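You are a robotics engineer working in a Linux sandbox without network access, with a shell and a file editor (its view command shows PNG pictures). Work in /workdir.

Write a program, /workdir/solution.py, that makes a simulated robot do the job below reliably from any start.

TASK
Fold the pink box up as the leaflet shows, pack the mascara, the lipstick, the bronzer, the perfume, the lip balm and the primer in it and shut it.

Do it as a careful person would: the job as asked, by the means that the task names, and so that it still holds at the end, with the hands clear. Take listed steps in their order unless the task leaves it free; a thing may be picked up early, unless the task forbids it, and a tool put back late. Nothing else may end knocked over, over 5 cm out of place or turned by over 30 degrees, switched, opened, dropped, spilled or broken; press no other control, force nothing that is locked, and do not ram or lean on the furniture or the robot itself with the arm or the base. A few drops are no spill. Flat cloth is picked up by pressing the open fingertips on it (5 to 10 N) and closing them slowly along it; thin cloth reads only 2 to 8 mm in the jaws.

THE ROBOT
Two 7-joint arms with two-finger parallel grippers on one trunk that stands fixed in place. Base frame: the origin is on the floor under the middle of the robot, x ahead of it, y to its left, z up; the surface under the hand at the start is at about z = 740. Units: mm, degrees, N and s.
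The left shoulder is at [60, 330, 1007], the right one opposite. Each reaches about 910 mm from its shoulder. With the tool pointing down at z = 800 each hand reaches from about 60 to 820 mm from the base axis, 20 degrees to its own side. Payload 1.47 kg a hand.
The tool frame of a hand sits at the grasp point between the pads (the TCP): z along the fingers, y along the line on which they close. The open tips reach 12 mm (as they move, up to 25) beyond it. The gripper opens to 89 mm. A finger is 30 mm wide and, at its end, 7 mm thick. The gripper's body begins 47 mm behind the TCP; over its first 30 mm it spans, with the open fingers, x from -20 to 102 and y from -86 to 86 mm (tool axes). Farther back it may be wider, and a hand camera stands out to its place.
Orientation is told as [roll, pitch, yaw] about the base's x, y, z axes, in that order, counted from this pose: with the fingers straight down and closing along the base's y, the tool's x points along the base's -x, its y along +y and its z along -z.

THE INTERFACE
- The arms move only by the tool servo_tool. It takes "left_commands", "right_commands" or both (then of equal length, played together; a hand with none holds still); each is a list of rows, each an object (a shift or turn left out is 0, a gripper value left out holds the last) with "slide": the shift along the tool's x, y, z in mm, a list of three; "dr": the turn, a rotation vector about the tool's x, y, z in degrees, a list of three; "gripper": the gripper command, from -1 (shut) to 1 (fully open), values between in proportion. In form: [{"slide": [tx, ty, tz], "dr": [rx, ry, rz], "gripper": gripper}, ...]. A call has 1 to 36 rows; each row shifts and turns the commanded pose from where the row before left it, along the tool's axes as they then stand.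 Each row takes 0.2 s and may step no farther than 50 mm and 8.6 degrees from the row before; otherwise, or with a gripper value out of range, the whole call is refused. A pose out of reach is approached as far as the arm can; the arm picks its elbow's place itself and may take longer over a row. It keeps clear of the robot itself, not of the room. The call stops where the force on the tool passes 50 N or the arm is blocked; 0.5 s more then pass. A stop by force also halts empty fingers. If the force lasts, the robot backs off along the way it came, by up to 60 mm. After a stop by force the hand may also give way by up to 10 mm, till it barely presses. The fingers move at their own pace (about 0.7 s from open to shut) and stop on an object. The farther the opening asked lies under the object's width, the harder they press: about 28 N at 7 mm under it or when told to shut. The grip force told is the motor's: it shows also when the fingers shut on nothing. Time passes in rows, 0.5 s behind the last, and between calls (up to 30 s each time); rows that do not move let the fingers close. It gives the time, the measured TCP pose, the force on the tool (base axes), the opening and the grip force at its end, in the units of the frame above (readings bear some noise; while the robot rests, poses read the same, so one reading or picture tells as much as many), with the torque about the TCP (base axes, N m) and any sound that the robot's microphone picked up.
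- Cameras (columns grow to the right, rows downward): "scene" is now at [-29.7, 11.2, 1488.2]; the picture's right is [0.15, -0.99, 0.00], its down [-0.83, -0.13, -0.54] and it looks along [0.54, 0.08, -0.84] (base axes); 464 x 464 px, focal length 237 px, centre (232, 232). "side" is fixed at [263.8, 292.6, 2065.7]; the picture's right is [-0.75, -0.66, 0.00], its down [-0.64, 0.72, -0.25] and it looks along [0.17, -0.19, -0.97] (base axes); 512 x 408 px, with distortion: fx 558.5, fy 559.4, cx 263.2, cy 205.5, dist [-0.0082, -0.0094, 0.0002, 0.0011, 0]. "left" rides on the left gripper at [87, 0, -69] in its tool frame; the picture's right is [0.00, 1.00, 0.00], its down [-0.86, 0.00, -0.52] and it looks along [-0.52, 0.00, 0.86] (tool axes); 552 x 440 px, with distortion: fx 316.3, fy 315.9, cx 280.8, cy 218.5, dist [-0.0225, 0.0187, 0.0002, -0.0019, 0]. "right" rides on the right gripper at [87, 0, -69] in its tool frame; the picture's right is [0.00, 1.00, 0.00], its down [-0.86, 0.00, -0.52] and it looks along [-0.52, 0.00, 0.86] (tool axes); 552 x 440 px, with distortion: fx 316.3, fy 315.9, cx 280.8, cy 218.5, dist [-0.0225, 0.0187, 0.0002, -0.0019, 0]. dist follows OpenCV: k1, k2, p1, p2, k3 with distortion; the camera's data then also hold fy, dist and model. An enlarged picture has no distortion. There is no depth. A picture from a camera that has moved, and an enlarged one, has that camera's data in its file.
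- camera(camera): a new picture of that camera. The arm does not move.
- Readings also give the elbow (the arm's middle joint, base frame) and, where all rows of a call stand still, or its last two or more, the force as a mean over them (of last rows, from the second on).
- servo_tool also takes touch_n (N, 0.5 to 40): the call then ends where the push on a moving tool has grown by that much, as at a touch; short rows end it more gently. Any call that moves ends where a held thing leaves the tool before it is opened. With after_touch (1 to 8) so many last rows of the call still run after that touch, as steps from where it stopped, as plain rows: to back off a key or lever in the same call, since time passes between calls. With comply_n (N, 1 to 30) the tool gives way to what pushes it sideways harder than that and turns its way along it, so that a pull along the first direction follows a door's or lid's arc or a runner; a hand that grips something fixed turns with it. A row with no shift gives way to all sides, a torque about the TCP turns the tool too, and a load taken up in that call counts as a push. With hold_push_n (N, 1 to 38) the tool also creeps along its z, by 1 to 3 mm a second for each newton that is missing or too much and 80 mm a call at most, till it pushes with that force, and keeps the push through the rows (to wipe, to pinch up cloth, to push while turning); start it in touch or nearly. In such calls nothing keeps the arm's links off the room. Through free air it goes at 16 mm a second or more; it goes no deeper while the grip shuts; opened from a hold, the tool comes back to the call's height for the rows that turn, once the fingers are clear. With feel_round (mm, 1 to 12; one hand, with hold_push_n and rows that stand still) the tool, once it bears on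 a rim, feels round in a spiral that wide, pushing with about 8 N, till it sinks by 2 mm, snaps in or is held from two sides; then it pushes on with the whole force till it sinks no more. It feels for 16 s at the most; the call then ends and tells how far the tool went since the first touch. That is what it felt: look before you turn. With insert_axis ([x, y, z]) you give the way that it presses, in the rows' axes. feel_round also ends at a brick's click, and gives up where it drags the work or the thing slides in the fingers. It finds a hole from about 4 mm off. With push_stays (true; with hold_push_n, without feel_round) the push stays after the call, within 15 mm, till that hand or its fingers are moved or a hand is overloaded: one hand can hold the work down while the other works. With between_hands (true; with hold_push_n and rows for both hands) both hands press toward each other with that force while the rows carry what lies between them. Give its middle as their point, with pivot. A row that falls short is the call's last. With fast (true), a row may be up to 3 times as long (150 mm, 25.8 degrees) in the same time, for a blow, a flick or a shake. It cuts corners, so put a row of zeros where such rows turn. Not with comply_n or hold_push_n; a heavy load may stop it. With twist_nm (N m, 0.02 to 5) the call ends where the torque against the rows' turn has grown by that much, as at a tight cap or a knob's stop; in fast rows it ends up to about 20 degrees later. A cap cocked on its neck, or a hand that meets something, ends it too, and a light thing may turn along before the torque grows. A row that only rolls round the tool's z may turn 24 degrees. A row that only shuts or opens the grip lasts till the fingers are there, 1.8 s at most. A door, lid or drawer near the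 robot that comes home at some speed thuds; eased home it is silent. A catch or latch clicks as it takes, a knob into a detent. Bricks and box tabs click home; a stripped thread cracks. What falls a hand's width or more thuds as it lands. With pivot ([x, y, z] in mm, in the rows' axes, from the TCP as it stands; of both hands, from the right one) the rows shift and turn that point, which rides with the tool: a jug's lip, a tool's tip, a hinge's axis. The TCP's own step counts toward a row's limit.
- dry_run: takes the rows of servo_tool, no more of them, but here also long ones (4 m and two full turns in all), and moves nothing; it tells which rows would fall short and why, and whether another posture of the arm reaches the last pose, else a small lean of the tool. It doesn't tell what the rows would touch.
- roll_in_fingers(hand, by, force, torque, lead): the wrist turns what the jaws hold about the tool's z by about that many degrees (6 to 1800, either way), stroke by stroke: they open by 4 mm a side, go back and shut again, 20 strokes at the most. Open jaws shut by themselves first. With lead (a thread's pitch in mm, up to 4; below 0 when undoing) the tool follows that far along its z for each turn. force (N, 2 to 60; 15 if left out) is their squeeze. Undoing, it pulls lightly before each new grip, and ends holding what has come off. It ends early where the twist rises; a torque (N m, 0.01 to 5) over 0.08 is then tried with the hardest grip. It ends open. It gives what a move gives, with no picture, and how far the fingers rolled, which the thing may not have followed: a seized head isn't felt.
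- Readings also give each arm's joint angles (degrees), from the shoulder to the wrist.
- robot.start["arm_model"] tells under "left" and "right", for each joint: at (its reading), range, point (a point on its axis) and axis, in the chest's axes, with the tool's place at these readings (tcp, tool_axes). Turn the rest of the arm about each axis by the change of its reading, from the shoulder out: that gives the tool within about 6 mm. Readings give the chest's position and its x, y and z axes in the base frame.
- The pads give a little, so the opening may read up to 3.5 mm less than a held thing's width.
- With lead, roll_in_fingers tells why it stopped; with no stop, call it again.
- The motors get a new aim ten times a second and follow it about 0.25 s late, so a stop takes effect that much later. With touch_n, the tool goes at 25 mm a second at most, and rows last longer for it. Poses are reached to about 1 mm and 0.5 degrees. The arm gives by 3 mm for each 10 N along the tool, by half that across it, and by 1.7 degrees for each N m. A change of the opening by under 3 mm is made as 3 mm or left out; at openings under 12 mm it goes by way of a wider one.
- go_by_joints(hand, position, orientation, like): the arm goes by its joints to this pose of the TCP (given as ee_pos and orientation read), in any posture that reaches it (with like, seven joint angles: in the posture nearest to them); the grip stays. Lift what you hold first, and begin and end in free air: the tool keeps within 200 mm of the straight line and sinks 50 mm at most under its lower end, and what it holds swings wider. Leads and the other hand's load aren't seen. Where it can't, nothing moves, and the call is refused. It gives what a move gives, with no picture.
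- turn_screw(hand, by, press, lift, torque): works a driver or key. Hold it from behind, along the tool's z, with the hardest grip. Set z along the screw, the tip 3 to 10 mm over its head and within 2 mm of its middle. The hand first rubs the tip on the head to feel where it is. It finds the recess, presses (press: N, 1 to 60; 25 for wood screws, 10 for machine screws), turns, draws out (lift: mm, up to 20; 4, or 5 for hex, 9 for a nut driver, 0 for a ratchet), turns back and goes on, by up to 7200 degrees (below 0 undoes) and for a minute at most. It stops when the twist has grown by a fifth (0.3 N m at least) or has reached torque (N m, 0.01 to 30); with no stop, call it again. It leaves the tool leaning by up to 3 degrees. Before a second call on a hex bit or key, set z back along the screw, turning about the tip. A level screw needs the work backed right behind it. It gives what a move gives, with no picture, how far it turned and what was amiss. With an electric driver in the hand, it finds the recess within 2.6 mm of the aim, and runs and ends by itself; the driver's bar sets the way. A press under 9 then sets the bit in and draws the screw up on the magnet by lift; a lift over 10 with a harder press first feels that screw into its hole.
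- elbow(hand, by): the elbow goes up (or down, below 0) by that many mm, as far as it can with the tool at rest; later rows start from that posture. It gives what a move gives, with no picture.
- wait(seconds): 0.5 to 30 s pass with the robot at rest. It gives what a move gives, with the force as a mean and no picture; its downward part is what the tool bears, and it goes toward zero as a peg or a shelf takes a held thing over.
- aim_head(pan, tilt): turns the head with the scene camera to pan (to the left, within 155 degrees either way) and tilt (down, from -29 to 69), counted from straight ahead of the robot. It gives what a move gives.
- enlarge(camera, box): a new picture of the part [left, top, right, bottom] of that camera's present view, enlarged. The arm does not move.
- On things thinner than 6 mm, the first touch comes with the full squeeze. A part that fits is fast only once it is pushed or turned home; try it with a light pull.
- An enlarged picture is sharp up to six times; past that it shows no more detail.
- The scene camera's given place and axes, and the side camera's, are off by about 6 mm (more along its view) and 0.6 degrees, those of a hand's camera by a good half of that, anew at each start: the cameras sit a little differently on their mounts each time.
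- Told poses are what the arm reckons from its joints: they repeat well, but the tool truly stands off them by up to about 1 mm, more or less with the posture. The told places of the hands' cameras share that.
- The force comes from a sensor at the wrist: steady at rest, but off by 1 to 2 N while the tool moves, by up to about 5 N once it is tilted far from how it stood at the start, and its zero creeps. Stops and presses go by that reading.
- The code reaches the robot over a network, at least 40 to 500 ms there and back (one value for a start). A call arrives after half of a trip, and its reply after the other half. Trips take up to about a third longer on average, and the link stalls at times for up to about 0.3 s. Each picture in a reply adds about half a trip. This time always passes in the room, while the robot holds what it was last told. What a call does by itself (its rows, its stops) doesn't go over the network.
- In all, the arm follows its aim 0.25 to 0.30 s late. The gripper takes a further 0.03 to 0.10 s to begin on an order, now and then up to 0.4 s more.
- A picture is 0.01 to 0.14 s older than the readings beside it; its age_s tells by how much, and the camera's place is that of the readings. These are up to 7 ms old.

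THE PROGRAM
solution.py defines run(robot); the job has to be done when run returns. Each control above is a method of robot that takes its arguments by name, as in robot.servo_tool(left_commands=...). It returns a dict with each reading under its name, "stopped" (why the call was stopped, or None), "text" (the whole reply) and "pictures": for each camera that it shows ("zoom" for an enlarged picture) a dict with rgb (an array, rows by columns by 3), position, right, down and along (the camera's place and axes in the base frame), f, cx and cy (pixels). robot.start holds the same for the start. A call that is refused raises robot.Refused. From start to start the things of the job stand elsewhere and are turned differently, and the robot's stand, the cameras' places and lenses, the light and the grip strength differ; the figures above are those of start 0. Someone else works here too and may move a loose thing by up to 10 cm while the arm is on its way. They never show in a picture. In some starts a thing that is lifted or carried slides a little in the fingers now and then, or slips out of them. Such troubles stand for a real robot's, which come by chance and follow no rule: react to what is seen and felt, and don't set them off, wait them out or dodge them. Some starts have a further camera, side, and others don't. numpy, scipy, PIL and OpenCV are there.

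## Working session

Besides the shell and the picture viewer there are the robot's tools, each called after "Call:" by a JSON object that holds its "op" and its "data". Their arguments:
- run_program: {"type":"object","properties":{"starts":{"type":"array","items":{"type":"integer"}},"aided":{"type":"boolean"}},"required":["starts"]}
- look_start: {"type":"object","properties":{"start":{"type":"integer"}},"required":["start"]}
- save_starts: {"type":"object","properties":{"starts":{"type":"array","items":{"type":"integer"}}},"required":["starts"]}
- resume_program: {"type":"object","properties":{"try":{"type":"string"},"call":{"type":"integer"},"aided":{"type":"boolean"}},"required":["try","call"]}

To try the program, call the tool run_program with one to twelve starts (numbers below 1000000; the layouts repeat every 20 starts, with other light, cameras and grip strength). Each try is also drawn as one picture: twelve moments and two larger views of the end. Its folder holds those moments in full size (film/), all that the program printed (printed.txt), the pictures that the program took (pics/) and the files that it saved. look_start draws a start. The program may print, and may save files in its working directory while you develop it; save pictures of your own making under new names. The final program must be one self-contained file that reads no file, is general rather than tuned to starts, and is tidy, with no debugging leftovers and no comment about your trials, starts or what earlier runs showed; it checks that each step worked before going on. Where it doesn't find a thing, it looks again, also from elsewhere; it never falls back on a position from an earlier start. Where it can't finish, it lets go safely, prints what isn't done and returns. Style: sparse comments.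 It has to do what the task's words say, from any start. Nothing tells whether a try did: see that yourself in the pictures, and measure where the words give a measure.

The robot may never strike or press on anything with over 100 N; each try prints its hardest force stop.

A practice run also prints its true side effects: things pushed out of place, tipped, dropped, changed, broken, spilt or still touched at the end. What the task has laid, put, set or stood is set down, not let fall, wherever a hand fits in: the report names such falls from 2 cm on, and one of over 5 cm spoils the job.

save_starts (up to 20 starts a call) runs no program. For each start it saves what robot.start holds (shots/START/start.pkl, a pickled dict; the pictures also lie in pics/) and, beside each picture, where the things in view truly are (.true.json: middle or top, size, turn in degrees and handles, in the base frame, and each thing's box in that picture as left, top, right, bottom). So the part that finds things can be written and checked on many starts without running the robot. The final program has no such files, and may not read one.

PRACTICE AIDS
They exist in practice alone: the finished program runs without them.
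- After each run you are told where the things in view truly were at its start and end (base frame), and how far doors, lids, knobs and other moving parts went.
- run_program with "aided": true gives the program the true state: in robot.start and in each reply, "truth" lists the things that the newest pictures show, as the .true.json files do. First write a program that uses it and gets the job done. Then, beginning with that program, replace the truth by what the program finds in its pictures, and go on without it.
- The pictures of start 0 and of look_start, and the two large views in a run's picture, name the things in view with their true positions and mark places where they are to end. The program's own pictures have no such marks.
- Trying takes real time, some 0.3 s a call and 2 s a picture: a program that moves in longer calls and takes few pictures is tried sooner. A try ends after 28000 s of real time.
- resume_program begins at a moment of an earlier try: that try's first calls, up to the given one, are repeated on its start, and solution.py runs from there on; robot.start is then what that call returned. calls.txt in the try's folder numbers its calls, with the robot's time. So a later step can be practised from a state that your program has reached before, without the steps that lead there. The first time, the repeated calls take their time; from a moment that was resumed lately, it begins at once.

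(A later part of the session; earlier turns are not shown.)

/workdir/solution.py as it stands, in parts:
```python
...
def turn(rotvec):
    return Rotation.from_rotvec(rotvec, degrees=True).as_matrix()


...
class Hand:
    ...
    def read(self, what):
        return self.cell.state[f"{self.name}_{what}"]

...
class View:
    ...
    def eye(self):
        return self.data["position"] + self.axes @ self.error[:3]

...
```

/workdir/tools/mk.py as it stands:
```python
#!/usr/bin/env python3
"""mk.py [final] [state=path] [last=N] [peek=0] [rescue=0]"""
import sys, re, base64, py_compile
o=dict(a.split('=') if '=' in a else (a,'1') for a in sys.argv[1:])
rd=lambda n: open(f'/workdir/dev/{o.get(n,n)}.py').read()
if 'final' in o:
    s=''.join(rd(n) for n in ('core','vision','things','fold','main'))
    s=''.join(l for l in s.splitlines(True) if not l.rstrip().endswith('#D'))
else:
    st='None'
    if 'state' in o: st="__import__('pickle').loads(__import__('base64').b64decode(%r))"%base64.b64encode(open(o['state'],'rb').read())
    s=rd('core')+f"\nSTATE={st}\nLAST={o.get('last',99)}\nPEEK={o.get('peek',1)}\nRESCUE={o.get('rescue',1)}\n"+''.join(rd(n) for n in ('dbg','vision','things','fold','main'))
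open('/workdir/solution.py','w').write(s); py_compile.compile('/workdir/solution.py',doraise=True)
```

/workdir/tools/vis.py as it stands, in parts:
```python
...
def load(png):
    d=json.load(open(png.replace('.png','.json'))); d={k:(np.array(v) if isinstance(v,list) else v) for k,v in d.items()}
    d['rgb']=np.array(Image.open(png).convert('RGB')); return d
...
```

Call:
{"op": "run_program", "data": {"starts": [5,9,10,12,13,15,17,19], "aided": true}}

```text
start 5: the program ran to its end; ended at 809 s after 446 calls; force stops 0; side effects: none; picture: runs/074_start5/film.png
truly, at the start (base frame, mm): pink box middle [494.0, 175.0, 741.0], turned -73.0 degrees; mascara middle [503.0, -167.0, 757.0], turned 124.0 degrees; pink box inside top [496.0, 175.0, 743.0], turned -73.0 degrees; lipstick middle [447.0, -220.0, 758.0], turned 124.0 degrees; bronzer middle [592.0, -138.0, 757.0], turned 124.0 degrees; perfume middle [394.0, -142.0, 761.0], turned 124.0 degrees; lip balm middle [468.0, -77.0, 758.0], turned 124.0 degrees; primer middle [539.0, -57.0, 760.0], turned 124.0 degrees; pink box inner wall middle [358.0, 132.0, 741.0], turned to 0.0 degrees (shut 90.0, open 0.0); pink box wall top middle [381.0, 139.0, 741.0], turned to -0.0 degrees (shut 90.0, open 0.0); pink box front wall middle [405.0, 147.0, 741.0], turned to -0.0 degrees (shut 90.0, open 0.0); small work board middle [496.0, -136.0, 744.0], turned 124.0 degrees; pink box right front ear middle [440.0, 29.0, 741.0], turned to -0.0 degrees (shut 90.0, open 0.0); pink box left front ear middle [366.0, 263.0, 741.0], turned to -0.0 degrees (shut 90.0, open 0.0); pink box right side middle [531.0, 57.0, 741.0], turned to 0.0 degrees (shut 90.0, open 0.0); pink box left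 side middle [457.0, 292.0, 741.0], turned to 0.0 degrees (shut 90.0, open 0.0)
truly, at the end (base frame, mm): pink box middle [395.0, 219.0, 741.0], turned -90.0 degrees; mascara middle [430.0, 260.0, 752.0], turned -90.0 degrees; lipstick middle [429.0, 169.0, 753.0], turned -90.0 degrees; bronzer middle [376.0, 158.0, 752.0], turned 164.0 degrees; perfume middle [375.0, 207.0, 756.0], turned 180.0 degrees; lip balm middle [375.0, 248.0, 753.0], turned 164.0 degrees; primer middle [377.0, 293.0, 755.0], turned 164.0 degrees; pink box right lid wing middle [399.0, 122.0, 769.0], turned to 88.9 degrees (shut 90.0, open 0.0); pink box left lid wing middle [400.0, 316.0, 769.0], turned to 88.9 degrees (shut 90.0, open 0.0); pink box left side middle [395.0, 321.0, 763.0], turned to 89.0 degrees (shut 90.0, open 0.0); pink box right side middle [395.0, 118.0, 763.0], turned to 90.2 degrees (shut 90.0, open 0.0); pink box left back ear middle [464.0, 297.0, 763.0], turned to 89.3 degrees (shut 90.0, open 0.0); pink box right back ear middle [464.0, 142.0, 763.0], turned to 89.3 degrees (shut 90.0, open 0.0); pink box left front ear middle [327.0, 294.0, 763.0], turned to 89.5 degrees (shut 90.0, open 0.0); pink box right front ear middle [327.0, 145.0, 763.0], turned to 89.5 degrees (shut 90.0, open 0.0); pink box lid middle [402.0, 219.0, 785.0], turned to 92.5 degrees (shut 90.0, open 0.0)
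truly, parts that move: pink box inner wall turns from 90 (shut) to 0 (open) degrees: 0 at the start, -1.5 to 111.2 on the way, 92.1 at the end; pink box wall top turns from 90 (shut) to 0 (open) degrees: -0 at the start, -0 to 87 on the way, 86.9 at the end; pink box front wall turns from 90 (shut) to 0 (open) degrees: -0 at the start, -0 to 90.6 on the way, 89.3 at the end; pink box right front ear turns from 90 (shut) to 0 (open) degrees: -0 at the start, -11.1 to 172 on the way, 89.5 at the end; pink box left front ear turns from 90 (shut) to 0 (open) degrees: -0 at the start, -10.5 to 172 on the way, 89.5 at the end; pink box right side turns from 90 (shut) to 0 (open) degrees: 0 at the start, 0 to 140.3 on the way, 90.2 at the end; pink box left side turns from 90 (shut) to 0 (open) degrees: 0 at the start, 0 to 140.1 on the way, 89 at the end; pink box back wall turns from 90 (shut) to 0 (open) degrees: -0 at the start, -0.1 to 90.6 on the way, 87 at the end
The box is folded, packed and shut.

start 9: the program ran to its end; ended at 788 s after 470 calls; force stops 0; side effects: none; picture: runs/074_start9/film.png
truly, at the start (base frame, mm): pink box middle [542.0, 125.0, 741.0], turned -102.0 degrees; mascara middle [477.0, -179.0, 757.0], turned 93.0 degrees; pink box inside top [544.0, 124.0, 743.0], turned -102.0 degrees; lipstick middle [401.0, -195.0, 758.0], turned 93.0 degrees; bronzer middle [568.0, -201.0, 757.0], turned 93.0 degrees; perfume middle [397.0, -101.0, 761.0], turned 93.0 degrees; lip balm middle [494.0, -84.0, 758.0], turned 93.0 degrees; primer middle [565.0, -105.0, 760.0], turned 93.0 degrees; pink box inner wall middle [403.0, 155.0, 741.0], turned to 0.0 degrees (shut 90.0, open 0.0); pink box wall top middle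 [426.0, 149.0, 741.0], turned to -0.0 degrees (shut 90.0, open 0.0); pink box front wall middle [451.0, 144.0, 741.0], turned to -0.0 degrees (shut 90.0, open 0.0); pink box right front ear middle [423.0, 24.0, 741.0], turned to -0.0 degrees (shut 90.0, open 0.0); small work board middle [487.0, -149.0, 744.0], turned 93.0 degrees; pink box right side middle [516.0, 4.0, 741.0], turned to 0.0 degrees (shut 90.0, open 0.0); pink box left front ear middle [475.0, 265.0, 741.0], turned to -0.0 degrees (shut 90.0, open 0.0); pink box left side middle [568.0, 245.0, 741.0], turned to 0.0 degrees (shut 90.0, open 0.0)
truly, at the end (base frame, mm): pink box middle [436.0, 222.0, 741.0], turned -90.0 degrees; mascara middle [472.0, 261.0, 752.0], turned 90.0 degrees; pink box inside top [438.0, 222.0, 743.0], turned -90.0 degrees; lipstick middle [474.0, 170.0, 753.0], turned 90.0 degrees; bronzer middle [419.0, 159.0, 752.0], turned 134.0 degrees; perfume middle [421.0, 208.0, 756.0], turned 180.0 degrees; lip balm middle [419.0, 251.0, 753.0], turned 123.0 degrees; primer middle [417.0, 292.0, 755.0], turned 133.0 degrees; pink box left lid wing middle [440.0, 320.0, 769.0], turned to 88.4 degrees (shut 90.0, open 0.0); pink box right lid wing middle [441.0, 125.0, 769.0], turned to 88.8 degrees (shut 90.0, open 0.0); pink box left side middle [436.0, 324.0, 763.0], turned to 89.0 degrees (shut 90.0, open 0.0); pink box right side middle [436.0, 121.0, 763.0], turned to 90.0 degrees (shut 90.0, open 0.0); pink box left back ear middle [504.0, 300.0, 763.0], turned to 89.3 degrees (shut 90.0, open 0.0); pink box right back ear middle [505.0, 146.0, 763.0], turned to 89.3 degrees (shut 90.0, open 0.0); pink box left front ear middle [367.0, 297.0, 763.0], turned to 89.5 degrees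 (shut 90.0, open 0.0); pink box right front ear middle [368.0, 148.0, 763.0], turned to 89.5 degrees (shut 90.0, open 0.0)
truly, parts that move: pink box inner wall turns from 90 (shut) to 0 (open) degrees: 0 at the start, -3.8 to 110.6 on the way, 92.2 at the end; pink box wall top turns from 90 (shut) to 0 (open) degrees: -0 at the start, -2.9 to 86.9 on the way, 86.8 at the end; pink box front wall turns from 90 (shut) to 0 (open) degrees: -0 at the start, -0 to 90.7 on the way, 89.3 at the end; pink box right front ear turns from 90 (shut) to 0 (open) degrees: -0 at the start, -10.7 to 172 on the way, 89.5 at the end; pink box right side turns from 90 (shut) to 0 (open) degrees: 0 at the start, 0 to 140.2 on the way, 90 at the end; pink box left front ear turns from 90 (shut) to 0 (open) degrees: -0 at the start, -10.9 to 172 on the way, 89.5 at the end; pink box left side turns from 90 (shut) to 0 (open) degrees: 0 at the start, 0 to 140.3 on the way, 89 at the end; pink box back wall turns from 90 (shut) to 0 (open) degrees: -0 at the start, -0.1 to 90.6 on the way, 87 at the end
The box is folded, packed and shut.

start 10: the program ran to its end; ended at 892 s after 496 calls; force stops 0; side effects: none; picture: runs/074_start10/film.png
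truly, at the start (base frame, mm): pink box middle [473.0, 173.0, 741.0], turned -100.0 degrees; mascara middle [419.0, -107.0, 757.0], turned -2.0 degrees; pink box inside top [475.0, 173.0, 743.0], turned -100.0 degrees; lipstick middle [409.0, -30.0, 758.0], turned -2.0 degrees; bronzer middle [390.0, -196.0, 757.0], turned -2.0 degrees; perfume middle [503.0, -33.0, 761.0], turned -2.0 degrees; lip balm middle [512.0, -132.0, 758.0], turned -2.0 degrees; primer middle [486.0, -201.0, 760.0], turned -2.0 degrees; pink box front wall middle [381.0, 189.0, 741.0], turned to -0.0 degrees (shut 90.0, open 0.0); pink box wall top middle [357.0, 193.0, 741.0], turned to -0.0 degrees (shut 90.0, open 0.0); pink box inner wall middle [333.0, 197.0, 741.0], turned to 0.0 degrees (shut 90.0, open 0.0); pink box left front ear middle [400.0, 310.0, 741.0], turned to -0.0 degrees (shut 90.0, open 0.0); pink box left side middle [494.0, 295.0, 741.0], turned to 0.0 degrees (shut 90.0, open 0.0); pink box right front ear middle [359.0, 68.0, 741.0], turned to -0.0 degrees (shut 90.0, open 0.0); pink box right side middle [453.0, 52.0, 741.0], turned to 0.0 degrees (shut 90.0, open 0.0); pink box back wall middle [565.0, 157.0, 741.0], turned to -0.0 degrees (shut 90.0, open 0.0)
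truly, at the end (base frame, mm): pink box middle [393.0, 220.0, 741.0], turned -89.0 degrees; mascara middle [432.0, 257.0, 752.0], turned 90.0 degrees; pink box inside top [395.0, 220.0, 743.0], turned -89.0 degrees; lipstick middle [432.0, 168.0, 753.0], turned 91.0 degrees; bronzer middle [377.0, 157.0, 752.0], turned 70.0 degrees; perfume middle [376.0, 207.0, 756.0], turned 0.0 degrees; lip balm middle [375.0, 249.0, 753.0], turned 39.0 degrees; primer middle [374.0, 289.0, 755.0], turned 44.0 degrees; pink box right lid wing middle [398.0, 123.0, 769.0], turned to 88.9 degrees (shut 90.0, open 0.0); pink box right side middle [394.0, 119.0, 763.0], turned to 89.8 degrees (shut 90.0, open 0.0); pink box left lid wing middle [396.0, 318.0, 769.0], turned to 88.8 degrees (shut 90.0, open 0.0); pink box left side middle [392.0, 322.0, 763.0], turned to 89.0 degrees (shut 90.0, open 0.0); pink box right back ear middle [462.0, 144.0, 763.0], turned to 89.3 degrees (shut 90.0, open 0.0); pink box left back ear middle [461.0, 299.0, 763.0], turned to 89.3 degrees (shut 90.0, open 0.0); pink box right front ear middle [325.0, 145.0, 763.0], turned to 89.5 degrees (shut 90.0, open 0.0); pink box left front ear middle [324.0, 294.0, 763.0], turned to 89.5 degrees (shut 90.0, open 0.0)
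truly, parts that move: pink box front wall turns from 90 (shut) to 0 (open) degrees: -0 at the start, -0 to 90.6 on the way, 89.3 at the end; pink box wall top turns from 90 (shut) to 0 (open) degrees: -0 at the start, -0 to 86.8 on the way, 86.7 at the end; pink box inner wall turns from 90 (shut) to 0 (open) degrees: 0 at the start, -1.4 to 111.8 on the way, 92.3 at the end; pink box left front ear turns from 90 (shut) to 0 (open) degrees: -0 at the start, -12.3 to 172 on the way, 89.5 at the end; pink box left side turns from 90 (shut) to 0 (open) degrees: 0 at the start, 0 to 141 on the way, 89 at the end; pink box right front ear turns from 90 (shut) to 0 (open) degrees: -0 at the start, -11 to 172 on the way, 89.5 at the end; pink box right side turns from 90 (shut) to 0 (open) degrees: 0 at the start, 0 to 140.3 on the way, 89.8 at the end; pink box back wall turns from 90 (shut) to 0 (open) degrees: -0 at the start, -0.1 to 90.6 on the way, 87 at the end
The box is folded, packed and shut.

start 12: the program ran to its end; ended at 858 s after 440 calls; force stops 0; side effects: none; picture: runs/074_start12/film.png
truly, at the start (base frame, mm): pink box middle [556.0, 193.0, 741.0], turned -89.0 degrees; mascara middle [578.0, -122.0, 757.0], turned -149.0 degrees; pink box inside top [558.0, 193.0, 743.0], turned -89.0 degrees; lipstick middle [627.0, -182.0, 758.0], turned -149.0 degrees; bronzer middle [555.0, -31.0, 757.0], turned -149.0 degrees; perfume middle [546.0, -229.0, 761.0], turned -149.0 degrees; lip balm middle [486.0, -151.0, 758.0], turned -149.0 degrees; primer middle [471.0, -79.0, 760.0], turned -149.0 degrees; pink box wall top middle [438.0, 191.0, 741.0], turned to -0.0 degrees (shut 90.0, open 0.0); pink box inner wall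 middle [414.0, 191.0, 741.0], turned to 0.0 degrees (shut 90.0, open 0.0); pink box front wall middle [463.0, 192.0, 741.0], turned to -0.0 degrees (shut 90.0, open 0.0); pink box right front ear middle [463.0, 69.0, 741.0], turned to -0.0 degrees (shut 90.0, open 0.0); pink box right side middle [558.0, 70.0, 741.0], turned to 0.0 degrees (shut 90.0, open 0.0); pink box left front ear middle [459.0, 315.0, 741.0], turned to -0.0 degrees (shut 90.0, open 0.0); pink box left side middle [555.0, 316.0, 741.0], turned to 0.0 degrees (shut 90.0, open 0.0); small work board middle [546.0, -127.0, 744.0], turned -149.0 degrees
truly, at the end (base frame, mm): pink box middle [450.0, 212.0, 741.0], turned -87.0 degrees; mascara middle [485.0, 255.0, 752.0], turned -87.0 degrees; pink box inside top [451.0, 212.0, 743.0], turned -87.0 degrees; lipstick middle [489.0, 162.0, 753.0], turned -87.0 degrees; bronzer middle [434.0, 148.0, 752.0], turned -112.0 degrees; perfume middle [433.0, 197.0, 756.0], turned 3.0 degrees; lip balm middle [432.0, 240.0, 753.0], turned -107.0 degrees; primer middle [428.0, 284.0, 755.0], turned -106.0 degrees; pink box right lid wing middle [459.0, 116.0, 769.0], turned to 90.2 degrees (shut 90.0, open 0.0); pink box left lid wing middle [449.0, 309.0, 769.0], turned to 90.3 degrees (shut 90.0, open 0.0); pink box right side middle [455.0, 111.0, 763.0], turned to 89.0 degrees (shut 90.0, open 0.0); pink box left side middle [444.0, 314.0, 763.0], turned to 89.0 degrees (shut 90.0, open 0.0); pink box right back ear middle [522.0, 138.0, 763.0], turned to 89.3 degrees (shut 90.0, open 0.0); pink box left back ear middle [514.0, 293.0, 763.0], turned to 89.3 degrees (shut 90.0, open 0.0); pink box right front ear middle [385.0, 134.0, 763.0], turned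 to 89.5 degrees (shut 90.0, open 0.0); pink box left front ear middle [377.0, 284.0, 763.0], turned to 89.5 degrees (shut 90.0, open 0.0)
truly, parts that move: pink box wall top turns from 90 (shut) to 0 (open) degrees: -0 at the start, -3.4 to 89.4 on the way, 89.3 at the end; pink box inner wall turns from 90 (shut) to 0 (open) degrees: 0 at the start, -2.9 to 111.2 on the way, 89.8 at the end; pink box front wall turns from 90 (shut) to 0 (open) degrees: -0 at the start, -0 to 90.7 on the way, 89.3 at the end; pink box right front ear turns from 90 (shut) to 0 (open) degrees: -0 at the start, -13.2 to 172 on the way, 89.5 at the end; pink box right side turns from 90 (shut) to 0 (open) degrees: 0 at the start, 0 to 141.3 on the way, 89 at the end; pink box left front ear turns from 90 (shut) to 0 (open) degrees: -0 at the start, -10.8 to 172 on the way, 89.5 at the end; pink box left side turns from 90 (shut) to 0 (open) degrees: 0 at the start, 0 to 140.3 on the way, 89 at the end; pink box back wall turns from 90 (shut) to 0 (open) degrees: -0 at the start, -0.1 to 90.6 on the way, 87 at the end
The box is folded, packed and shut.

start 13: the program ran to its end; ended at 754 s after 436 calls; force stops 0; side effects: none; picture: runs/074_start13/film.png
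truly, at the start (base frame, mm): pink box middle [443.0, 120.0, 741.0], turned -92.0 degrees; mascara middle [431.0, -206.0, 757.0], turned 152.0 degrees; pink box inside top [444.0, 120.0, 743.0], turned -92.0 degrees; lipstick middle [406.0, -279.0, 758.0], turned 152.0 degrees; bronzer middle [497.0, -139.0, 757.0], turned 152.0 degrees; perfume middle [323.0, -234.0, 761.0], turned 152.0 degrees; lip balm middle [359.0, -142.0, 758.0], turned 152.0 degrees; primer middle [413.0, -92.0, 760.0], turned 152.0 degrees; pink box back wall middle [536.0, 116.0, 741.0], turned to -0.0 degrees (shut 90.0, open 0.0); pink box right back ear middle [530.0, -7.0, 741.0], turned to 0.0 degrees (shut 90.0, open 0.0); pink box right side middle [437.0, -3.0, 741.0], turned to 0.0 degrees (shut 90.0, open 0.0); pink box lid middle [624.0, 112.0, 741.0], turned to 0.0 degrees (shut 90.0, open 0.0); pink box right lid wing middle [622.0, -1.0, 741.0], turned to 0.0 degrees (shut 90.0, open 0.0); pink box front wall middle [349.0, 124.0, 741.0], turned to -0.0 degrees (shut 90.0, open 0.0); pink box left back ear middle [541.0, 239.0, 741.0], turned to 0.0 degrees (shut 90.0, open 0.0); pink box left side middle [448.0, 243.0, 741.0], turned to 0.0 degrees (shut 90.0, open 0.0)
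truly, at the end (base frame, mm): pink box middle [396.0, 219.0, 741.0], turned -90.0 degrees; mascara middle [436.0, 259.0, 752.0], turned -91.0 degrees; pink box inside top [397.0, 219.0, 743.0], turned -90.0 degrees; lipstick middle [430.0, 169.0, 753.0], turned -90.0 degrees; bronzer middle [376.0, 155.0, 752.0], turned -169.0 degrees; perfume middle [378.0, 206.0, 756.0], turned 180.0 degrees; lip balm middle [380.0, 246.0, 753.0], turned -170.0 degrees; primer middle [378.0, 291.0, 755.0], turned -169.0 degrees; pink box right lid wing middle [399.0, 121.0, 769.0], turned to 89.5 degrees (shut 90.0, open 0.0); pink box right side middle [395.0, 117.0, 763.0], turned to 89.9 degrees (shut 90.0, open 0.0); pink box left lid wing middle [401.0, 316.0, 769.0], turned to 88.5 degrees (shut 90.0, open 0.0); pink box left side middle [396.0, 321.0, 763.0], turned to 89.0 degrees (shut 90.0, open 0.0); pink box right back ear middle [464.0, 141.0, 763.0], turned to 89.3 degrees (shut 90.0, open 0.0); pink box left back ear middle [465.0, 296.0, 763.0], turned to 89.3 degrees (shut 90.0, open 0.0); pink box right front ear middle [327.0, 145.0, 763.0], turned to 89.5 degrees (shut 90.0, open 0.0); pink box left front ear middle [328.0, 294.0, 763.0], turned to 89.5 degrees (shut 90.0, open 0.0)
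truly, parts that move: pink box back wall turns from 90 (shut) to 0 (open) degrees: -0 at the start, -0.1 to 90.6 on the way, 87 at the end; pink box right back ear turns from 90 (shut) to 0 (open) degrees: 0 at the start, -11.9 to 172 on the way, 89.3 at the end; pink box right side turns from 90 (shut) to 0 (open) degrees: 0 at the start, 0 to 140.7 on the way, 89.9 at the end; pink box lid turns from 90 (shut) to 0 (open) degrees: 0 at the start, 0 to 92.6 on the way, 92.6 at the end; pink box right lid wing turns from 90 (shut) to 0 (open) degrees: 0 at the start, 0 to 172 on the way, 89.5 at the end; pink box front wall turns from 90 (shut) to 0 (open) degrees: -0 at the start, -0 to 90.6 on the way, 89.3 at the end; pink box left back ear turns from 90 (shut) to 0 (open) degrees: 0 at the start, -9.9 to 172 on the way, 89.3 at the end; pink box left side turns from 90 (shut) to 0 (open) degrees: 0 at the start, 0 to 139.8 on the way, 89 at the end
The box is folded, packed and shut.

start 15: the program ran to its end; ended at 720 s after 435 calls; force stops 0; side effects: none; picture: runs/074_start15/film.png
truly, at the start (base frame, mm): pink box middle [480.0, 175.0, 741.0], turned -87.0 degrees; mascara middle [510.0, -114.0, 757.0], turned -175.0 degrees; pink box inside top [481.0, 175.0, 743.0], turned -87.0 degrees; lipstick middle [529.0, -189.0, 758.0], turned -175.0 degrees; bronzer middle [528.0, -22.0, 757.0], turned -175.0 degrees; perfume middle [435.0, -197.0, 761.0], turned -175.0 degrees; lip balm middle [414.0, -100.0, 758.0], turned -175.0 degrees; primer middle [432.0, -29.0, 760.0], turned -175.0 degrees; small work board middle [479.0, -105.0, 744.0], turned -175.0 degrees; pink box wall top middle [362.0, 170.0, 741.0], turned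 to -0.0 degrees (shut 90.0, open 0.0); pink box front wall middle [386.0, 171.0, 741.0], turned to -0.0 degrees (shut 90.0, open 0.0); pink box inner wall middle [337.0, 169.0, 741.0], turned to -0.0 degrees (shut 90.0, open 0.0); pink box right front ear middle [390.0, 48.0, 741.0], turned to -0.0 degrees (shut 90.0, open 0.0); pink box right side middle [485.0, 52.0, 741.0], turned to 0.0 degrees (shut 90.0, open 0.0); pink box left front ear middle [379.0, 294.0, 741.0], turned to -0.0 degrees (shut 90.0, open 0.0); pink box left side middle [474.0, 298.0, 741.0], turned to 0.0 degrees (shut 90.0, open 0.0)
truly, at the end (base frame, mm): pink box middle [396.0, 218.0, 741.0], turned -89.0 degrees; mascara middle [433.0, 258.0, 752.0], turned -89.0 degrees; pink box inside top [397.0, 218.0, 743.0], turned -89.0 degrees; lipstick middle [433.0, 168.0, 753.0], turned -90.0 degrees; bronzer middle [377.0, 153.0, 752.0], turned -134.0 degrees; perfume middle [377.0, 204.0, 756.0], turned -179.0 degrees; lip balm middle [378.0, 246.0, 753.0], turned -135.0 degrees; primer middle [377.0, 290.0, 755.0], turned -135.0 degrees; pink box right lid wing middle [401.0, 121.0, 769.0], turned to 88.4 degrees (shut 90.0, open 0.0); pink box left lid wing middle [399.0, 315.0, 769.0], turned to 88.6 degrees (shut 90.0, open 0.0); pink box left side middle [395.0, 320.0, 763.0], turned to 89.0 degrees (shut 90.0, open 0.0); pink box right side middle [397.0, 116.0, 763.0], turned to 90.2 degrees (shut 90.0, open 0.0); pink box right back ear middle [465.0, 142.0, 763.0], turned to 89.3 degrees (shut 90.0, open 0.0); pink box left back ear middle [463.0, 296.0, 763.0], turned to 89.3 degrees (shut 90.0, open 0.0); pink box left front ear middle [326.0, 292.0, 763.0], turned to 89.5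 degrees (shut 90.0, open 0.0); pink box right front ear middle [328.0, 143.0, 763.0], turned to 89.5 degrees (shut 90.0, open 0.0)
truly, parts that move: pink box wall top turns from 90 (shut) to 0 (open) degrees: -0 at the start, -3.5 to 87.9 on the way, 87.8 at the end; pink box front wall turns from 90 (shut) to 0 (open) degrees: -0 at the start, -0 to 90.7 on the way, 89.3 at the end; pink box inner wall turns from 90 (shut) to 0 (open) degrees: -0 at the start, -4.6 to 111.2 on the way, 91.2 at the end; pink box right front ear turns from 90 (shut) to 0 (open) degrees: -0 at the start, -10.2 to 172 on the way, 89.5 at the end; pink box right side turns from 90 (shut) to 0 (open) degrees: 0 at the start, 0 to 139.9 on the way, 90.2 at the end; pink box left front ear turns from 90 (shut) to 0 (open) degrees: -0 at the start, -9.1 to 172 on the way, 89.5 at the end; pink box left side turns from 90 (shut) to 0 (open) degrees: 0 at the start, 0 to 139.5 on the way, 89 at the end; pink box back wall turns from 90 (shut) to 0 (open) degrees: -0 at the start, -0.1 to 90.6 on the way, 87 at the end
The box is folded, packed and shut.

start 17: the program ran to its end; ended at 750 s after 461 calls; force stops 0; side effects: none; picture: runs/074_start17/film.png
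truly, at the start (base frame, mm): pink box middle [495.0, 188.0, 741.0], turned -106.0 degrees; mascara middle [480.0, -98.0, 757.0], turned -108.0 degrees; pink box inside top [497.0, 188.0, 743.0], turned -106.0 degrees; lipstick middle [556.0, -110.0, 758.0], turned -108.0 degrees; bronzer middle [402.0, -45.0, 757.0], turned -108.0 degrees; perfume middle [526.0, -200.0, 761.0], turned -108.0 degrees; lip balm middle [430.0, -180.0, 758.0], turned -108.0 degrees; primer middle [371.0, -136.0, 760.0], turned -108.0 degrees; small work board middle [459.0, -123.0, 744.0], turned -108.0 degrees; pink box front wall middle [405.0, 213.0, 741.0], turned to -0.0 degrees (shut 90.0, open 0.0); pink box right side middle [462.0, 70.0, 741.0], turned to 0.0 degrees (shut 90.0, open 0.0); pink box right front ear middle [371.0, 95.0, 741.0], turned to -0.0 degrees (shut 90.0, open 0.0); pink box wall top middle [381.0, 220.0, 741.0], turned to -0.0 degrees (shut 90.0, open 0.0); pink box inner wall middle [358.0, 226.0, 741.0], turned to 0.0 degrees (shut 90.0, open 0.0); pink box back wall middle [585.0, 163.0, 741.0], turned to -0.0 degrees (shut 90.0, open 0.0); pink box right back ear middle [552.0, 45.0, 741.0], turned to 0.0 degrees (shut 90.0, open 0.0)
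truly, at the end (base frame, mm): pink box middle [393.0, 217.0, 741.0], turned -91.0 degrees; mascara middle [432.0, 256.0, 752.0], turned -91.0 degrees; lipstick middle [429.0, 166.0, 753.0], turned -91.0 degrees; bronzer middle [372.0, 156.0, 752.0], turned -69.0 degrees; perfume middle [376.0, 204.0, 756.0], turned -1.0 degrees; lip balm middle [378.0, 247.0, 753.0], turned -69.0 degrees; primer middle [376.0, 289.0, 755.0], turned -69.0 degrees; pink box right lid wing middle [396.0, 120.0, 769.0], turned to 88.3 degrees (shut 90.0, open 0.0); pink box left lid wing middle [399.0, 315.0, 769.0], turned to 89.0 degrees (shut 90.0, open 0.0); pink box right side middle [391.0, 116.0, 763.0], turned to 90.2 degrees (shut 90.0, open 0.0); pink box left side middle [395.0, 319.0, 763.0], turned to 89.0 degrees (shut 90.0, open 0.0); pink box right back ear middle [460.0, 139.0, 763.0], turned to 89.3 degrees (shut 90.0, open 0.0); pink box left back ear middle [463.0, 294.0, 763.0], turned to 89.3 degrees (shut 90.0, open 0.0); pink box left front ear middle [326.0, 293.0, 763.0], turned to 89.5 degrees (shut 90.0, open 0.0); small work board middle [459.0, -123.0, 744.0], turned -108.0 degrees; pink box lid middle [400.0, 217.0, 785.0], turned to 92.7 degrees (shut 90.0, open 0.0)
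truly, parts that move: pink box front wall turns from 90 (shut) to 0 (open) degrees: -0 at the start, -0 to 90.7 on the way, 89.3 at the end; pink box right side turns from 90 (shut) to 0 (open) degrees: 0 at the start, 0 to 141.9 on the way, 90.2 at the end; pink box right front ear turns from 90 (shut) to 0 (open) degrees: -0 at the start, -14.5 to 172 on the way, 89.5 at the end; pink box wall top turns from 90 (shut) to 0 (open) degrees: -0 at the start, -0 to 88.7 on the way, 88.6 at the end; pink box inner wall turns from 90 (shut) to 0 (open) degrees: 0 at the start, -1.5 to 111.7 on the way, 90.5 at the end; pink box back wall turns from 90 (shut) to 0 (open) degrees: -0 at the start, -0.1 to 90.6 on the way, 87 at the end; pink box right back ear turns from 90 (shut) to 0 (open) degrees: 0 at the start, -14.5 to 172 on the way, 89.3 at the end; pink box left back ear turns from 90 (shut) to 0 (open) degrees: 0 at the start, -11.3 to 172 on the way, 89.3 at the end
The box is folded, packed and shut.

start 19: the program ran to its end; ended at 797 s after 455 calls; force stops 0; side effects: none; picture: runs/074_start19/film.png
truly, at the start (base frame, mm): pink box middle [455.0, 162.0, 741.0], turned -58.0 degrees; mascara middle [472.0, -128.0, 757.0], turned 9.0 degrees; pink box inside top [456.0, 163.0, 743.0], turned -58.0 degrees; lipstick middle [447.0, -55.0, 758.0], turned 9.0 degrees; bronzer middle [460.0, -221.0, 757.0], turned 9.0 degrees; perfume middle [540.0, -40.0, 761.0], turned 9.0 degrees; lip balm middle [568.0, -134.0, 758.0], turned 9.0 degrees; primer middle [555.0, -207.0, 760.0], turned 9.0 degrees; small work board middle [503.0, -135.0, 744.0], turned 9.0 degrees; pink box front wall middle [376.0, 113.0, 741.0],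 turned to -0.0 degrees (shut 90.0, open 0.0); pink box wall top middle [354.0, 100.0, 741.0], turned to -0.0 degrees (shut 90.0, open 0.0); pink box right side middle [520.0, 58.0, 741.0], turned to 0.0 degrees (shut 90.0, open 0.0); pink box right front ear middle [438.0, 8.0, 741.0], turned to -0.0 degrees (shut 90.0, open 0.0); pink box inner wall middle [334.0, 88.0, 741.0], turned to 0.0 degrees (shut 90.0, open 0.0); pink box back wall middle [534.0, 211.0, 741.0], turned to -0.0 degrees (shut 90.0, open 0.0); pink box left side middle [390.0, 267.0, 741.0], turned to 0.0 degrees (shut 90.0, open 0.0)
truly, at the end (base frame, mm): pink box middle [394.0, 219.0, 741.0], turned -90.0 degrees; mascara middle [433.0, 256.0, 752.0], turned 90.0 degrees; pink box inside top [396.0, 219.0, 743.0], turned -90.0 degrees; lipstick middle [431.0, 167.0, 753.0], turned 90.0 degrees; bronzer middle [375.0, 154.0, 752.0], turned 49.0 degrees; perfume middle [375.0, 204.0, 756.0], turned 0.0 degrees; lip balm middle [378.0, 247.0, 753.0], turned 49.0 degrees; primer middle [376.0, 290.0, 755.0], turned 49.0 degrees; pink box right lid wing middle [399.0, 122.0, 769.0], turned to 88.7 degrees (shut 90.0, open 0.0); pink box right side middle [394.0, 118.0, 763.0], turned to 90.2 degrees (shut 90.0, open 0.0); pink box left lid wing middle [398.0, 316.0, 769.0], turned to 89.0 degrees (shut 90.0, open 0.0); pink box left side middle [394.0, 321.0, 763.0], turned to 89.1 degrees (shut 90.0, open 0.0); pink box right back ear middle [463.0, 142.0, 763.0], turned to 89.3 degrees (shut 90.0, open 0.0); pink box left back ear middle [463.0, 297.0, 763.0], turned to 89.3 degrees (shut 90.0, open 0.0); pink box right front ear middle [326.0, 145.0, 763.0], turned to 89.5 degrees (shut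 90.0, open 0.0); pink box left front ear middle [326.0, 294.0, 763.0], turned to 89.5 degrees (shut 90.0, open 0.0)
truly, parts that move: pink box front wall turns from 90 (shut) to 0 (open) degrees: -0 at the start, -0 to 90.6 on the way, 89.3 at the end; pink box wall top turns from 90 (shut) to 0 (open) degrees: -0 at the start, -0 to 89.8 on the way, 89.7 at the end; pink box right side turns from 90 (shut) to 0 (open) degrees: 0 at the start, 0 to 140.1 on the way, 90.2 at the end; pink box right front ear turns from 90 (shut) to 0 (open) degrees: -0 at the start, -10.6 to 172 on the way, 89.5 at the end; pink box inner wall turns from 90 (shut) to 0 (open) degrees: 0 at the start, -1.5 to 110.9 on the way, 89.4 at the end; pink box back wall turns from 90 (shut) to 0 (open) degrees: -0 at the start, -0.2 to 90.6 on the way, 87 at the end; pink box left side turns from 90 (shut) to 0 (open) degrees: 0 at the start, 0 to 139.6 on the way, 89.1 at the end; pink box right back ear turns from 90 (shut) to 0 (open) degrees: 0 at the start, -10.6 to 172 on the way, 89.3 at the end
The box is folded, packed and shut.
```

```bash
cd /workdir; python3 tools/mk.py final; cp solution.py final_v1.py; cat > tools/arms.py <<'E'
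exec(open('/workdir/tools/vis.py').read())
def fk(m,q):
    R=np.eye(3); t=np.zeros(3); out=[]
    for a,p,d in zip(m['axis'],m['point'],np.array(q)-m['at']):
        a,p=np.array(a),np.array(p); out.append((R@p+t+(0,0,1007),R@a))
        r=turn(a*d); t=t+R@(p-r@p); R=R@r
    return out
m=pickle.load(open('/workdir/shots/5/start.pkl','rb'))['arm_model']['right']
for run in sys.argv[1:]:
    A=np.loadtxt(run+'/arms.txt'); ext=[]
    for r in A:
        e,a=fk(m,r[26:33])[3]; ext.append(e[1]-110*a[1]-45*np.sqrt(1-a[1]**2))
    ext=np.array(ext); k=1+ext[1:].argmin()
    print(run[5:],'first %.0f min %.0f at n=%d'%(ext[0],ext[k],A[k,0]),A[k,17:20],A[k,26:29],'L',A[:,10:17].min(0).round(),A[:,10:17].max(0).round(),'R',A[:,26:33].min(0).round(),A[:,26:33].max(0).round())
E
python3 tools/arms.py runs/074_start*; for r in runs/074_start*; do echo "== $r"; grep -E "FAILED|BAD|WON|#" $r/log.txt | grep -v "held thing left\|click, click" | cut -c1-200 | head -12; done
```

```text
074_start10 first -480 min -489 at n=365 [ 399.6 -154.   899.7] [ 38.9 -19.  -15.4] L [   7.  -62. -143.   74.  -49.   19.  -33.] [159.  42. -10. 174.  50.  75. 118.] R [  17.  -23.  -47.   61.  -56.    7. -152.] [ 89.  61.  36. 162.  48.  83. 140.]
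074_start12 first -469 min -469 at n=376 [ 483.9 -155.7  899.9] [ 76.5  -7.8 -56. ] L [  -9.  -37. -132.   64.  -24.   12.  -60.] [150.  59.   6. 176.  57.  80.  98.] R [  14.  -20.  -64.   55.  -57.   11. -161.] [ 96.  69.  42. 140.  53.  84. 138.]
074_start13 first -329 min -516 at n=322 [ 402.3 -276.1  902. ] [ 33.5 -28.1 -20.8] L [  -0.  -52. -139.   74.  -44.   21.  -65.] [156.  57.  -3. 174.  67.  74. 119.] R [ -49.  -44.  -32.   63.  -58.    6. -107.] [ 78.  60.  42. 175.  36.  84. 163.]
074_start15 first -182 min -495 at n=371 [ 409.  -102.2  897.3] [ 69.  -15.6 -38.1] L [   5.  -61. -146.   74.  -46.   19.  -36.] [160.  42.  -8. 175.  48.  75. 119.] R [ -70.  -63.  -58.   60.  -57.    6. -115.] [ 93.  62.  53. 151.  46.  98. 150.]
074_start17 first -482 min -492 at n=413 [ 370.  -122.   899.8] [ 40.1 -21.8  -8.7] L [   0.  -52. -137.   76.  -44.   21.  -66.] [156.  56.  -4. 174.  67.  76. 119.] R [  28.  -22.  -42.   62.  -56.    7. -151.] [ 88.  61.  32. 162.  42.  83. 138.]
074_start19 first -464 min -483 at n=357 [ 460.4 -226.9  897.1] [ 40.6 -13.6 -29.3] L [   1.  -61. -147.   74.  -47.   19.  -39.] [160.  42.  -5. 175.  50.  74. 118.] R [  28.  -14.  -53.   58.  -57.    6. -162.] [ 97.  62.  32. 149.  49.  83. 132.]
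074_start5 first -476 min -491 at n=364 [ 386.  -146.7  897.3] [ 36.6 -22.1  -8.3] L [  -4.  -54. -137.   76.  -48.   20.  -62.] [154.  55.   0. 175.  63.  76. 121.] R [  27.  -22.  -58.   57.  -57.    4. -158.] [ 96.  62.  32. 160.  47.  83. 131.]
074_start9 first -529 min -502 at n=343 [ 398.8 -203.7  913.5] [ 35.8 -22.2 -21.4] L [  -5.  -60. -129.   64.  -49.   20.  -64.] [162.  62.   2. 175.  63.  82. 123.] R [  22.  -26.  -53.   58.  -56.    9. -152.] [ 90.  66.  36. 154.  50.  84. 136.]
== runs/074_start10
FAILED the lipstick is not in the fingers n=334
   # the right forearm leant on something, up to 30 N | stopped (right hand): the arm was blocked; the commanded pose is now the measured one
   # the right forearm leant on something, up to 46 N | stopped in row 2 (right hand): the arm was blocked; the commanded pose is now the measured one
FAILED the right hand met something on its way n=366
   # the right forearm leant on something, up to 28 N | stopped in row 2 (right hand): the arm was blocked; the commanded pose is now the measured one
FAILED the right hand met something on its way n=370
   # the right forearm leant on something, up to 102 N | stopped (right hand): the arm was blocked (forearm on something outside); the commanded pose is now the measured one
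FAILED the bronzer is not in the fingers n=385
      rivals [36, 0, 45]>[36, 0, 45]:744 [48, 18, 45]>[85, 27, 45]:809 [55, 40, 48]>[89, 36, 46]:1007 [75, 58, 50]>[88, 89, 50]:993 [88, 76, 95]>[88, 90, 95]:1047 [88, 92, 87]>[88, 91, 87]:1041 WON
== runs/074_start12
FAILED the bronzer is not in the fingers n=328
== runs/074_start13
== runs/074_start15
   # the right forearm leant on something, up to 31 N | stopped (right hand): the arm was blocked (forearm on something outside); the commanded pose is now the measured one
   # the right forearm leant on something, up to 15 N
   # the right forearm leant on something, up to 44 N
   # the right forearm leant on something, up to 46 N
== runs/074_start17
   # the right forearm leant on something, up to 21 N | stopped (right hand): the arm was blocked; the commanded pose is now the measured one
   # the right forearm leant on something, up to 13 N
== runs/074_start19
      rivals [36, 0, 45]>[36, 0, 45]:737 [48, 18, 45]>[48, 18, 45]:695 [55, 40, 48]>[87, 38, 51]:974 [75, 58, 50]>[88, 91, 51]:1073 [88, 76, 95]>[88, 91, 95]:1089 [88, 92, 87]>[88, 92, 87]:992 WON
== runs/074_start5
   # the right forearm leant on something, up to 19 N
   # the right forearm leant on something, up to 16 N
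== runs/074_start9
FAILED the lipstick is not in the fingers n=321
FAILED the lipstick is not in the fingers n=340
```

```bash
cd /workdir && for s in 9 10 12; do echo == $s; grep -B4 -A5 "not in the fingers" runs/074_start$s/log.txt | grep -v "hardest press\|LOOK\|220 0" | cut -c1-150; done; python3 -c "
import pickle; s=pickle.load(open('/workdir/shots/5/start.pkl','rb')); print([k for k in s], s.get('chest position'), s.get('chest axes'))"
```

```text
== 9
STEP 16 packing the lipstick n=313 t=521
    lipstick spot 30 0.84 [ 401.8 -196.    94. ] err [ 0.8 -1.   1. ]
lipstick grip 20.0 22.6
   # stopped in row 5 (right hand): the held thing left the tool; the commanded pose is now the measured one
FAILED the lipstick is not in the fingers n=321
    lipstick spot 30 0.85 [ 399.8 -197.5   84. ] err [ 0.8 -0.5  0. ]
FAILED the lipstick is not in the fingers n=340
== 10
STEP 16 packing the lipstick n=326 t=578
    lipstick spot 30 0.83 [408.5 -31.8  -2. ] err [-0.5 -1.8  0. ]
lipstick grip 20.2 20.3
   # stopped in row 20 (right hand): the held thing left the tool; the commanded pose is now the measured one
FAILED the lipstick is not in the fingers n=334
--
   # the right forearm leant on something, up to 102 N | stopped (right hand): the arm was blocked (forearm on something outside); the commanded pose 
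    bronzer spot 30 0.76 [ 392.5 -197.2    0. ] err [ 2.5 -1.2  0. ]
bronzer grip 47.9 19.6
   # stopped in row 12 (right hand): the held thing left the tool; the commanded pose is now the measured one
FAILED the bronzer is not in the fingers n=385
== 12
    lipstick spot 30 0.84 [488.6 161.8  92. ] err [-0.4 -0.2 -1. ]
    placed [ 35.9 -52.5] [ 36 -50]
STEP 17 packing the bronzer n=321 t=624
    bronzer spot 30 0.76 [557.  -32.2   0. ] err [ 2.  -1.2  0. ]
FAILED the bronzer is not in the fingers n=328
['stopped', 'text', 'clock', 'left_ee_pos', 'left_orientation', 'left_wrist_force', 'left_moment', 'left_grip_width', 'left_gripper_force', 'left_joint angles', 'left_elbow', 'right_ee_pos', 'right_orientation', 'right_wrist_force', 'right_moment', 'right_grip_width', 'right_gripper_force', 'right_joint angles', 'right_elbow', 'chest position', 'chest axes', 'head pan, tilt', 'pictures', 'arm_model'] [0.0, -0.2, 1007.0] [[1.0, 0.0, 0.0], [0.0, 1.0, 0.0], [0.0, 0.0, 1.0]]
```

```bash
cd /workdir && grep -A14 "lipstick is not in the fingers n=334" runs/074_start10/log.txt | cut -c1-150;  grep -A10 "bronzer is not in the fingers" runs/074_start10/log.txt | cut -c1-150; grep -A8 "n=340" runs/074_start9/log.txt | cut -c1-150; cat runs/074_start10/printed.txt | head; python3 - <<'E'
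import numpy as np
A=np.loadtxt('/workdir/runs/074_start10/arms.txt')
for r in A:
    if 331<=r[0]<=335 or 383<=r[0]<=386: print(r[0], r[17:23])
E
```

```text
FAILED the lipstick is not in the fingers n=334
  LOOK n=342 [395.9 223.    0.1] moved [-0.3  2.2 -0.1] err [0.9 1.  0.1] L1194 stray [798, 0, 966] flap=46/?
    lipstick spot 220 0.53 [375.5  64.8  88. ] err [ 0.5 -1.2  1. ]
    bronzer spot 220 0.73 [ 392.  -196.2    0. ] err [ 2.  -0.2  0. ]
    perfume spot 220 0.86 [502.5 -33.2  -2. ] err [-0.5 -0.2  0. ]
    lip balm spot 220 0.86 [ 512.  -132.2    0. ] err [ 0.  -0.2  0. ]
    primer spot 220 0.78 [ 486.  -200.8    0. ] err [0.  0.2 0. ]
    lipstick spot 30 0.83 [375.5  65.8  88. ] err [ 0.5 -0.2  1. ]
lipstick grip 20.2 20.3
  LOOK n=357 [396.4 222.7   0.2] moved [ 0.5 -0.2  0. ] err [ 1.4  0.7 -0.2] L1379 stray [0, 0, 0] flap=46/?
    lipstick held [0.5 1.5] 0.67 [432.8 172.1  90. ] err [0.8 2.1 0. ]
    down r [ 36.7 -52.7  10.7] F [0.1 0.1 0.6] w 20.2
    lipstick spot 30 0.84 [434.  169.8  90. ] err [ 1.  -0.2  0. ]
    placed [ 37.5 -53. ] [ 36 -52]
STEP 17 packing the bronzer n=363 t=647
FAILED the bronzer is not in the fingers n=385
  LOOK n=393 [395.8 222.9   0.1] moved [-0.   0.  -0.1] err [0.8 0.9 0.1] L1670 stray [0, 0, 0] flap=46/?
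    bronzer spot 220 0.64 [394.  -41.2   0. ] err [ 4.  -3.2  0. ]
    perfume spot 220 0.86 [502.5 -33.2  -2. ] err [-0.5 -0.2  0. ]
    lip balm spot 220 0.86 [ 512.  -131.8    0. ] err [0.  0.2 0. ]
    primer spot 220 0.87 [ 485.5 -200.2    0. ] err [-0.5  0.8  0. ]
    bronzer spot 30 0.78 [392.5 -39.2   0. ] err [ 2.5 -1.2  0. ]
bronzer grip 47.9 19.4
  LOOK n=408 [396.2 222.8   0.1] moved [ 0.5 -0.1  0. ] err [ 1.2  0.8 -0.3] L1266 stray [0, 0, 0] flap=47/?
    bronzer held [-0. -1.] 0.67 [378.2 158.4   0. ] err [0.2 0.4 0. ]
    down r [-17.3 -62.7   9.4] F [ 0.4 -0.1  0.6] w 47.9
FAILED the lipstick is not in the fingers n=340
  LOOK n=348 [438.9 221.9   0.2] moved [0. 0. 0.] err [ 0.9 -0.1  0.2] L1611 stray [0, 0, 0] flap=47/?
    lipstick spot 220 0.76 [ 472.2 -209.    70. ] err [-0.8 -1.   0. ]
    bronzer spot 220 0.71 [ 568.8 -203.     0. ] err [ 0.8 -2.   0. ]
    perfume spot 220 0.89 [ 396.8 -102.    92. ] err [-0.2 -1.  -1. ]
    lip balm spot 220 0.85 [494.8 -85.5   0. ] err [ 0.8 -1.5  0. ]
    primer spot 220 0.87 [ 564.8 -105.5    0. ] err [-0.2 -0.5  0. ]
    lipstick spot 30 0.85 [ 473.2 -209.5   70. ] err [ 0.2 -1.5  0. ]
lipstick grip 20.0 24.0
The box is folded, packed and shut.
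331.0 [ 4.026e+02 -3.200e+01  8.274e+02  2.000e-01  1.380e+01  1.779e+02]
332.0 [ 4.022e+02 -3.060e+01  7.786e+02 -1.000e-01  1.410e+01  1.782e+02]
333.0 [ 4.022e+02 -3.040e+01  7.790e+02 -1.000e-01  1.410e+01  1.781e+02]
334.0 [ 4.100e+02  1.013e+02  8.308e+02  1.000e-01  1.410e+01 -8.950e+01]
335.0 [ 4.100e+02  1.014e+02  8.306e+02  1.000e-01  1.410e+01 -8.950e+01]
383.0 [ 3.892e+02 -2.015e+02  7.765e+02  1.000e-01  1.420e+01 -1.301e+02]
384.0 [ 3.890e+02 -2.015e+02  7.767e+02  1.000e-01  1.420e+01 -1.301e+02]
385.0 [391.   12.3 827.3   0.   13.4 -95.6]
386.0 [391.   12.1 827.2   0.   13.5 -95.7]
```

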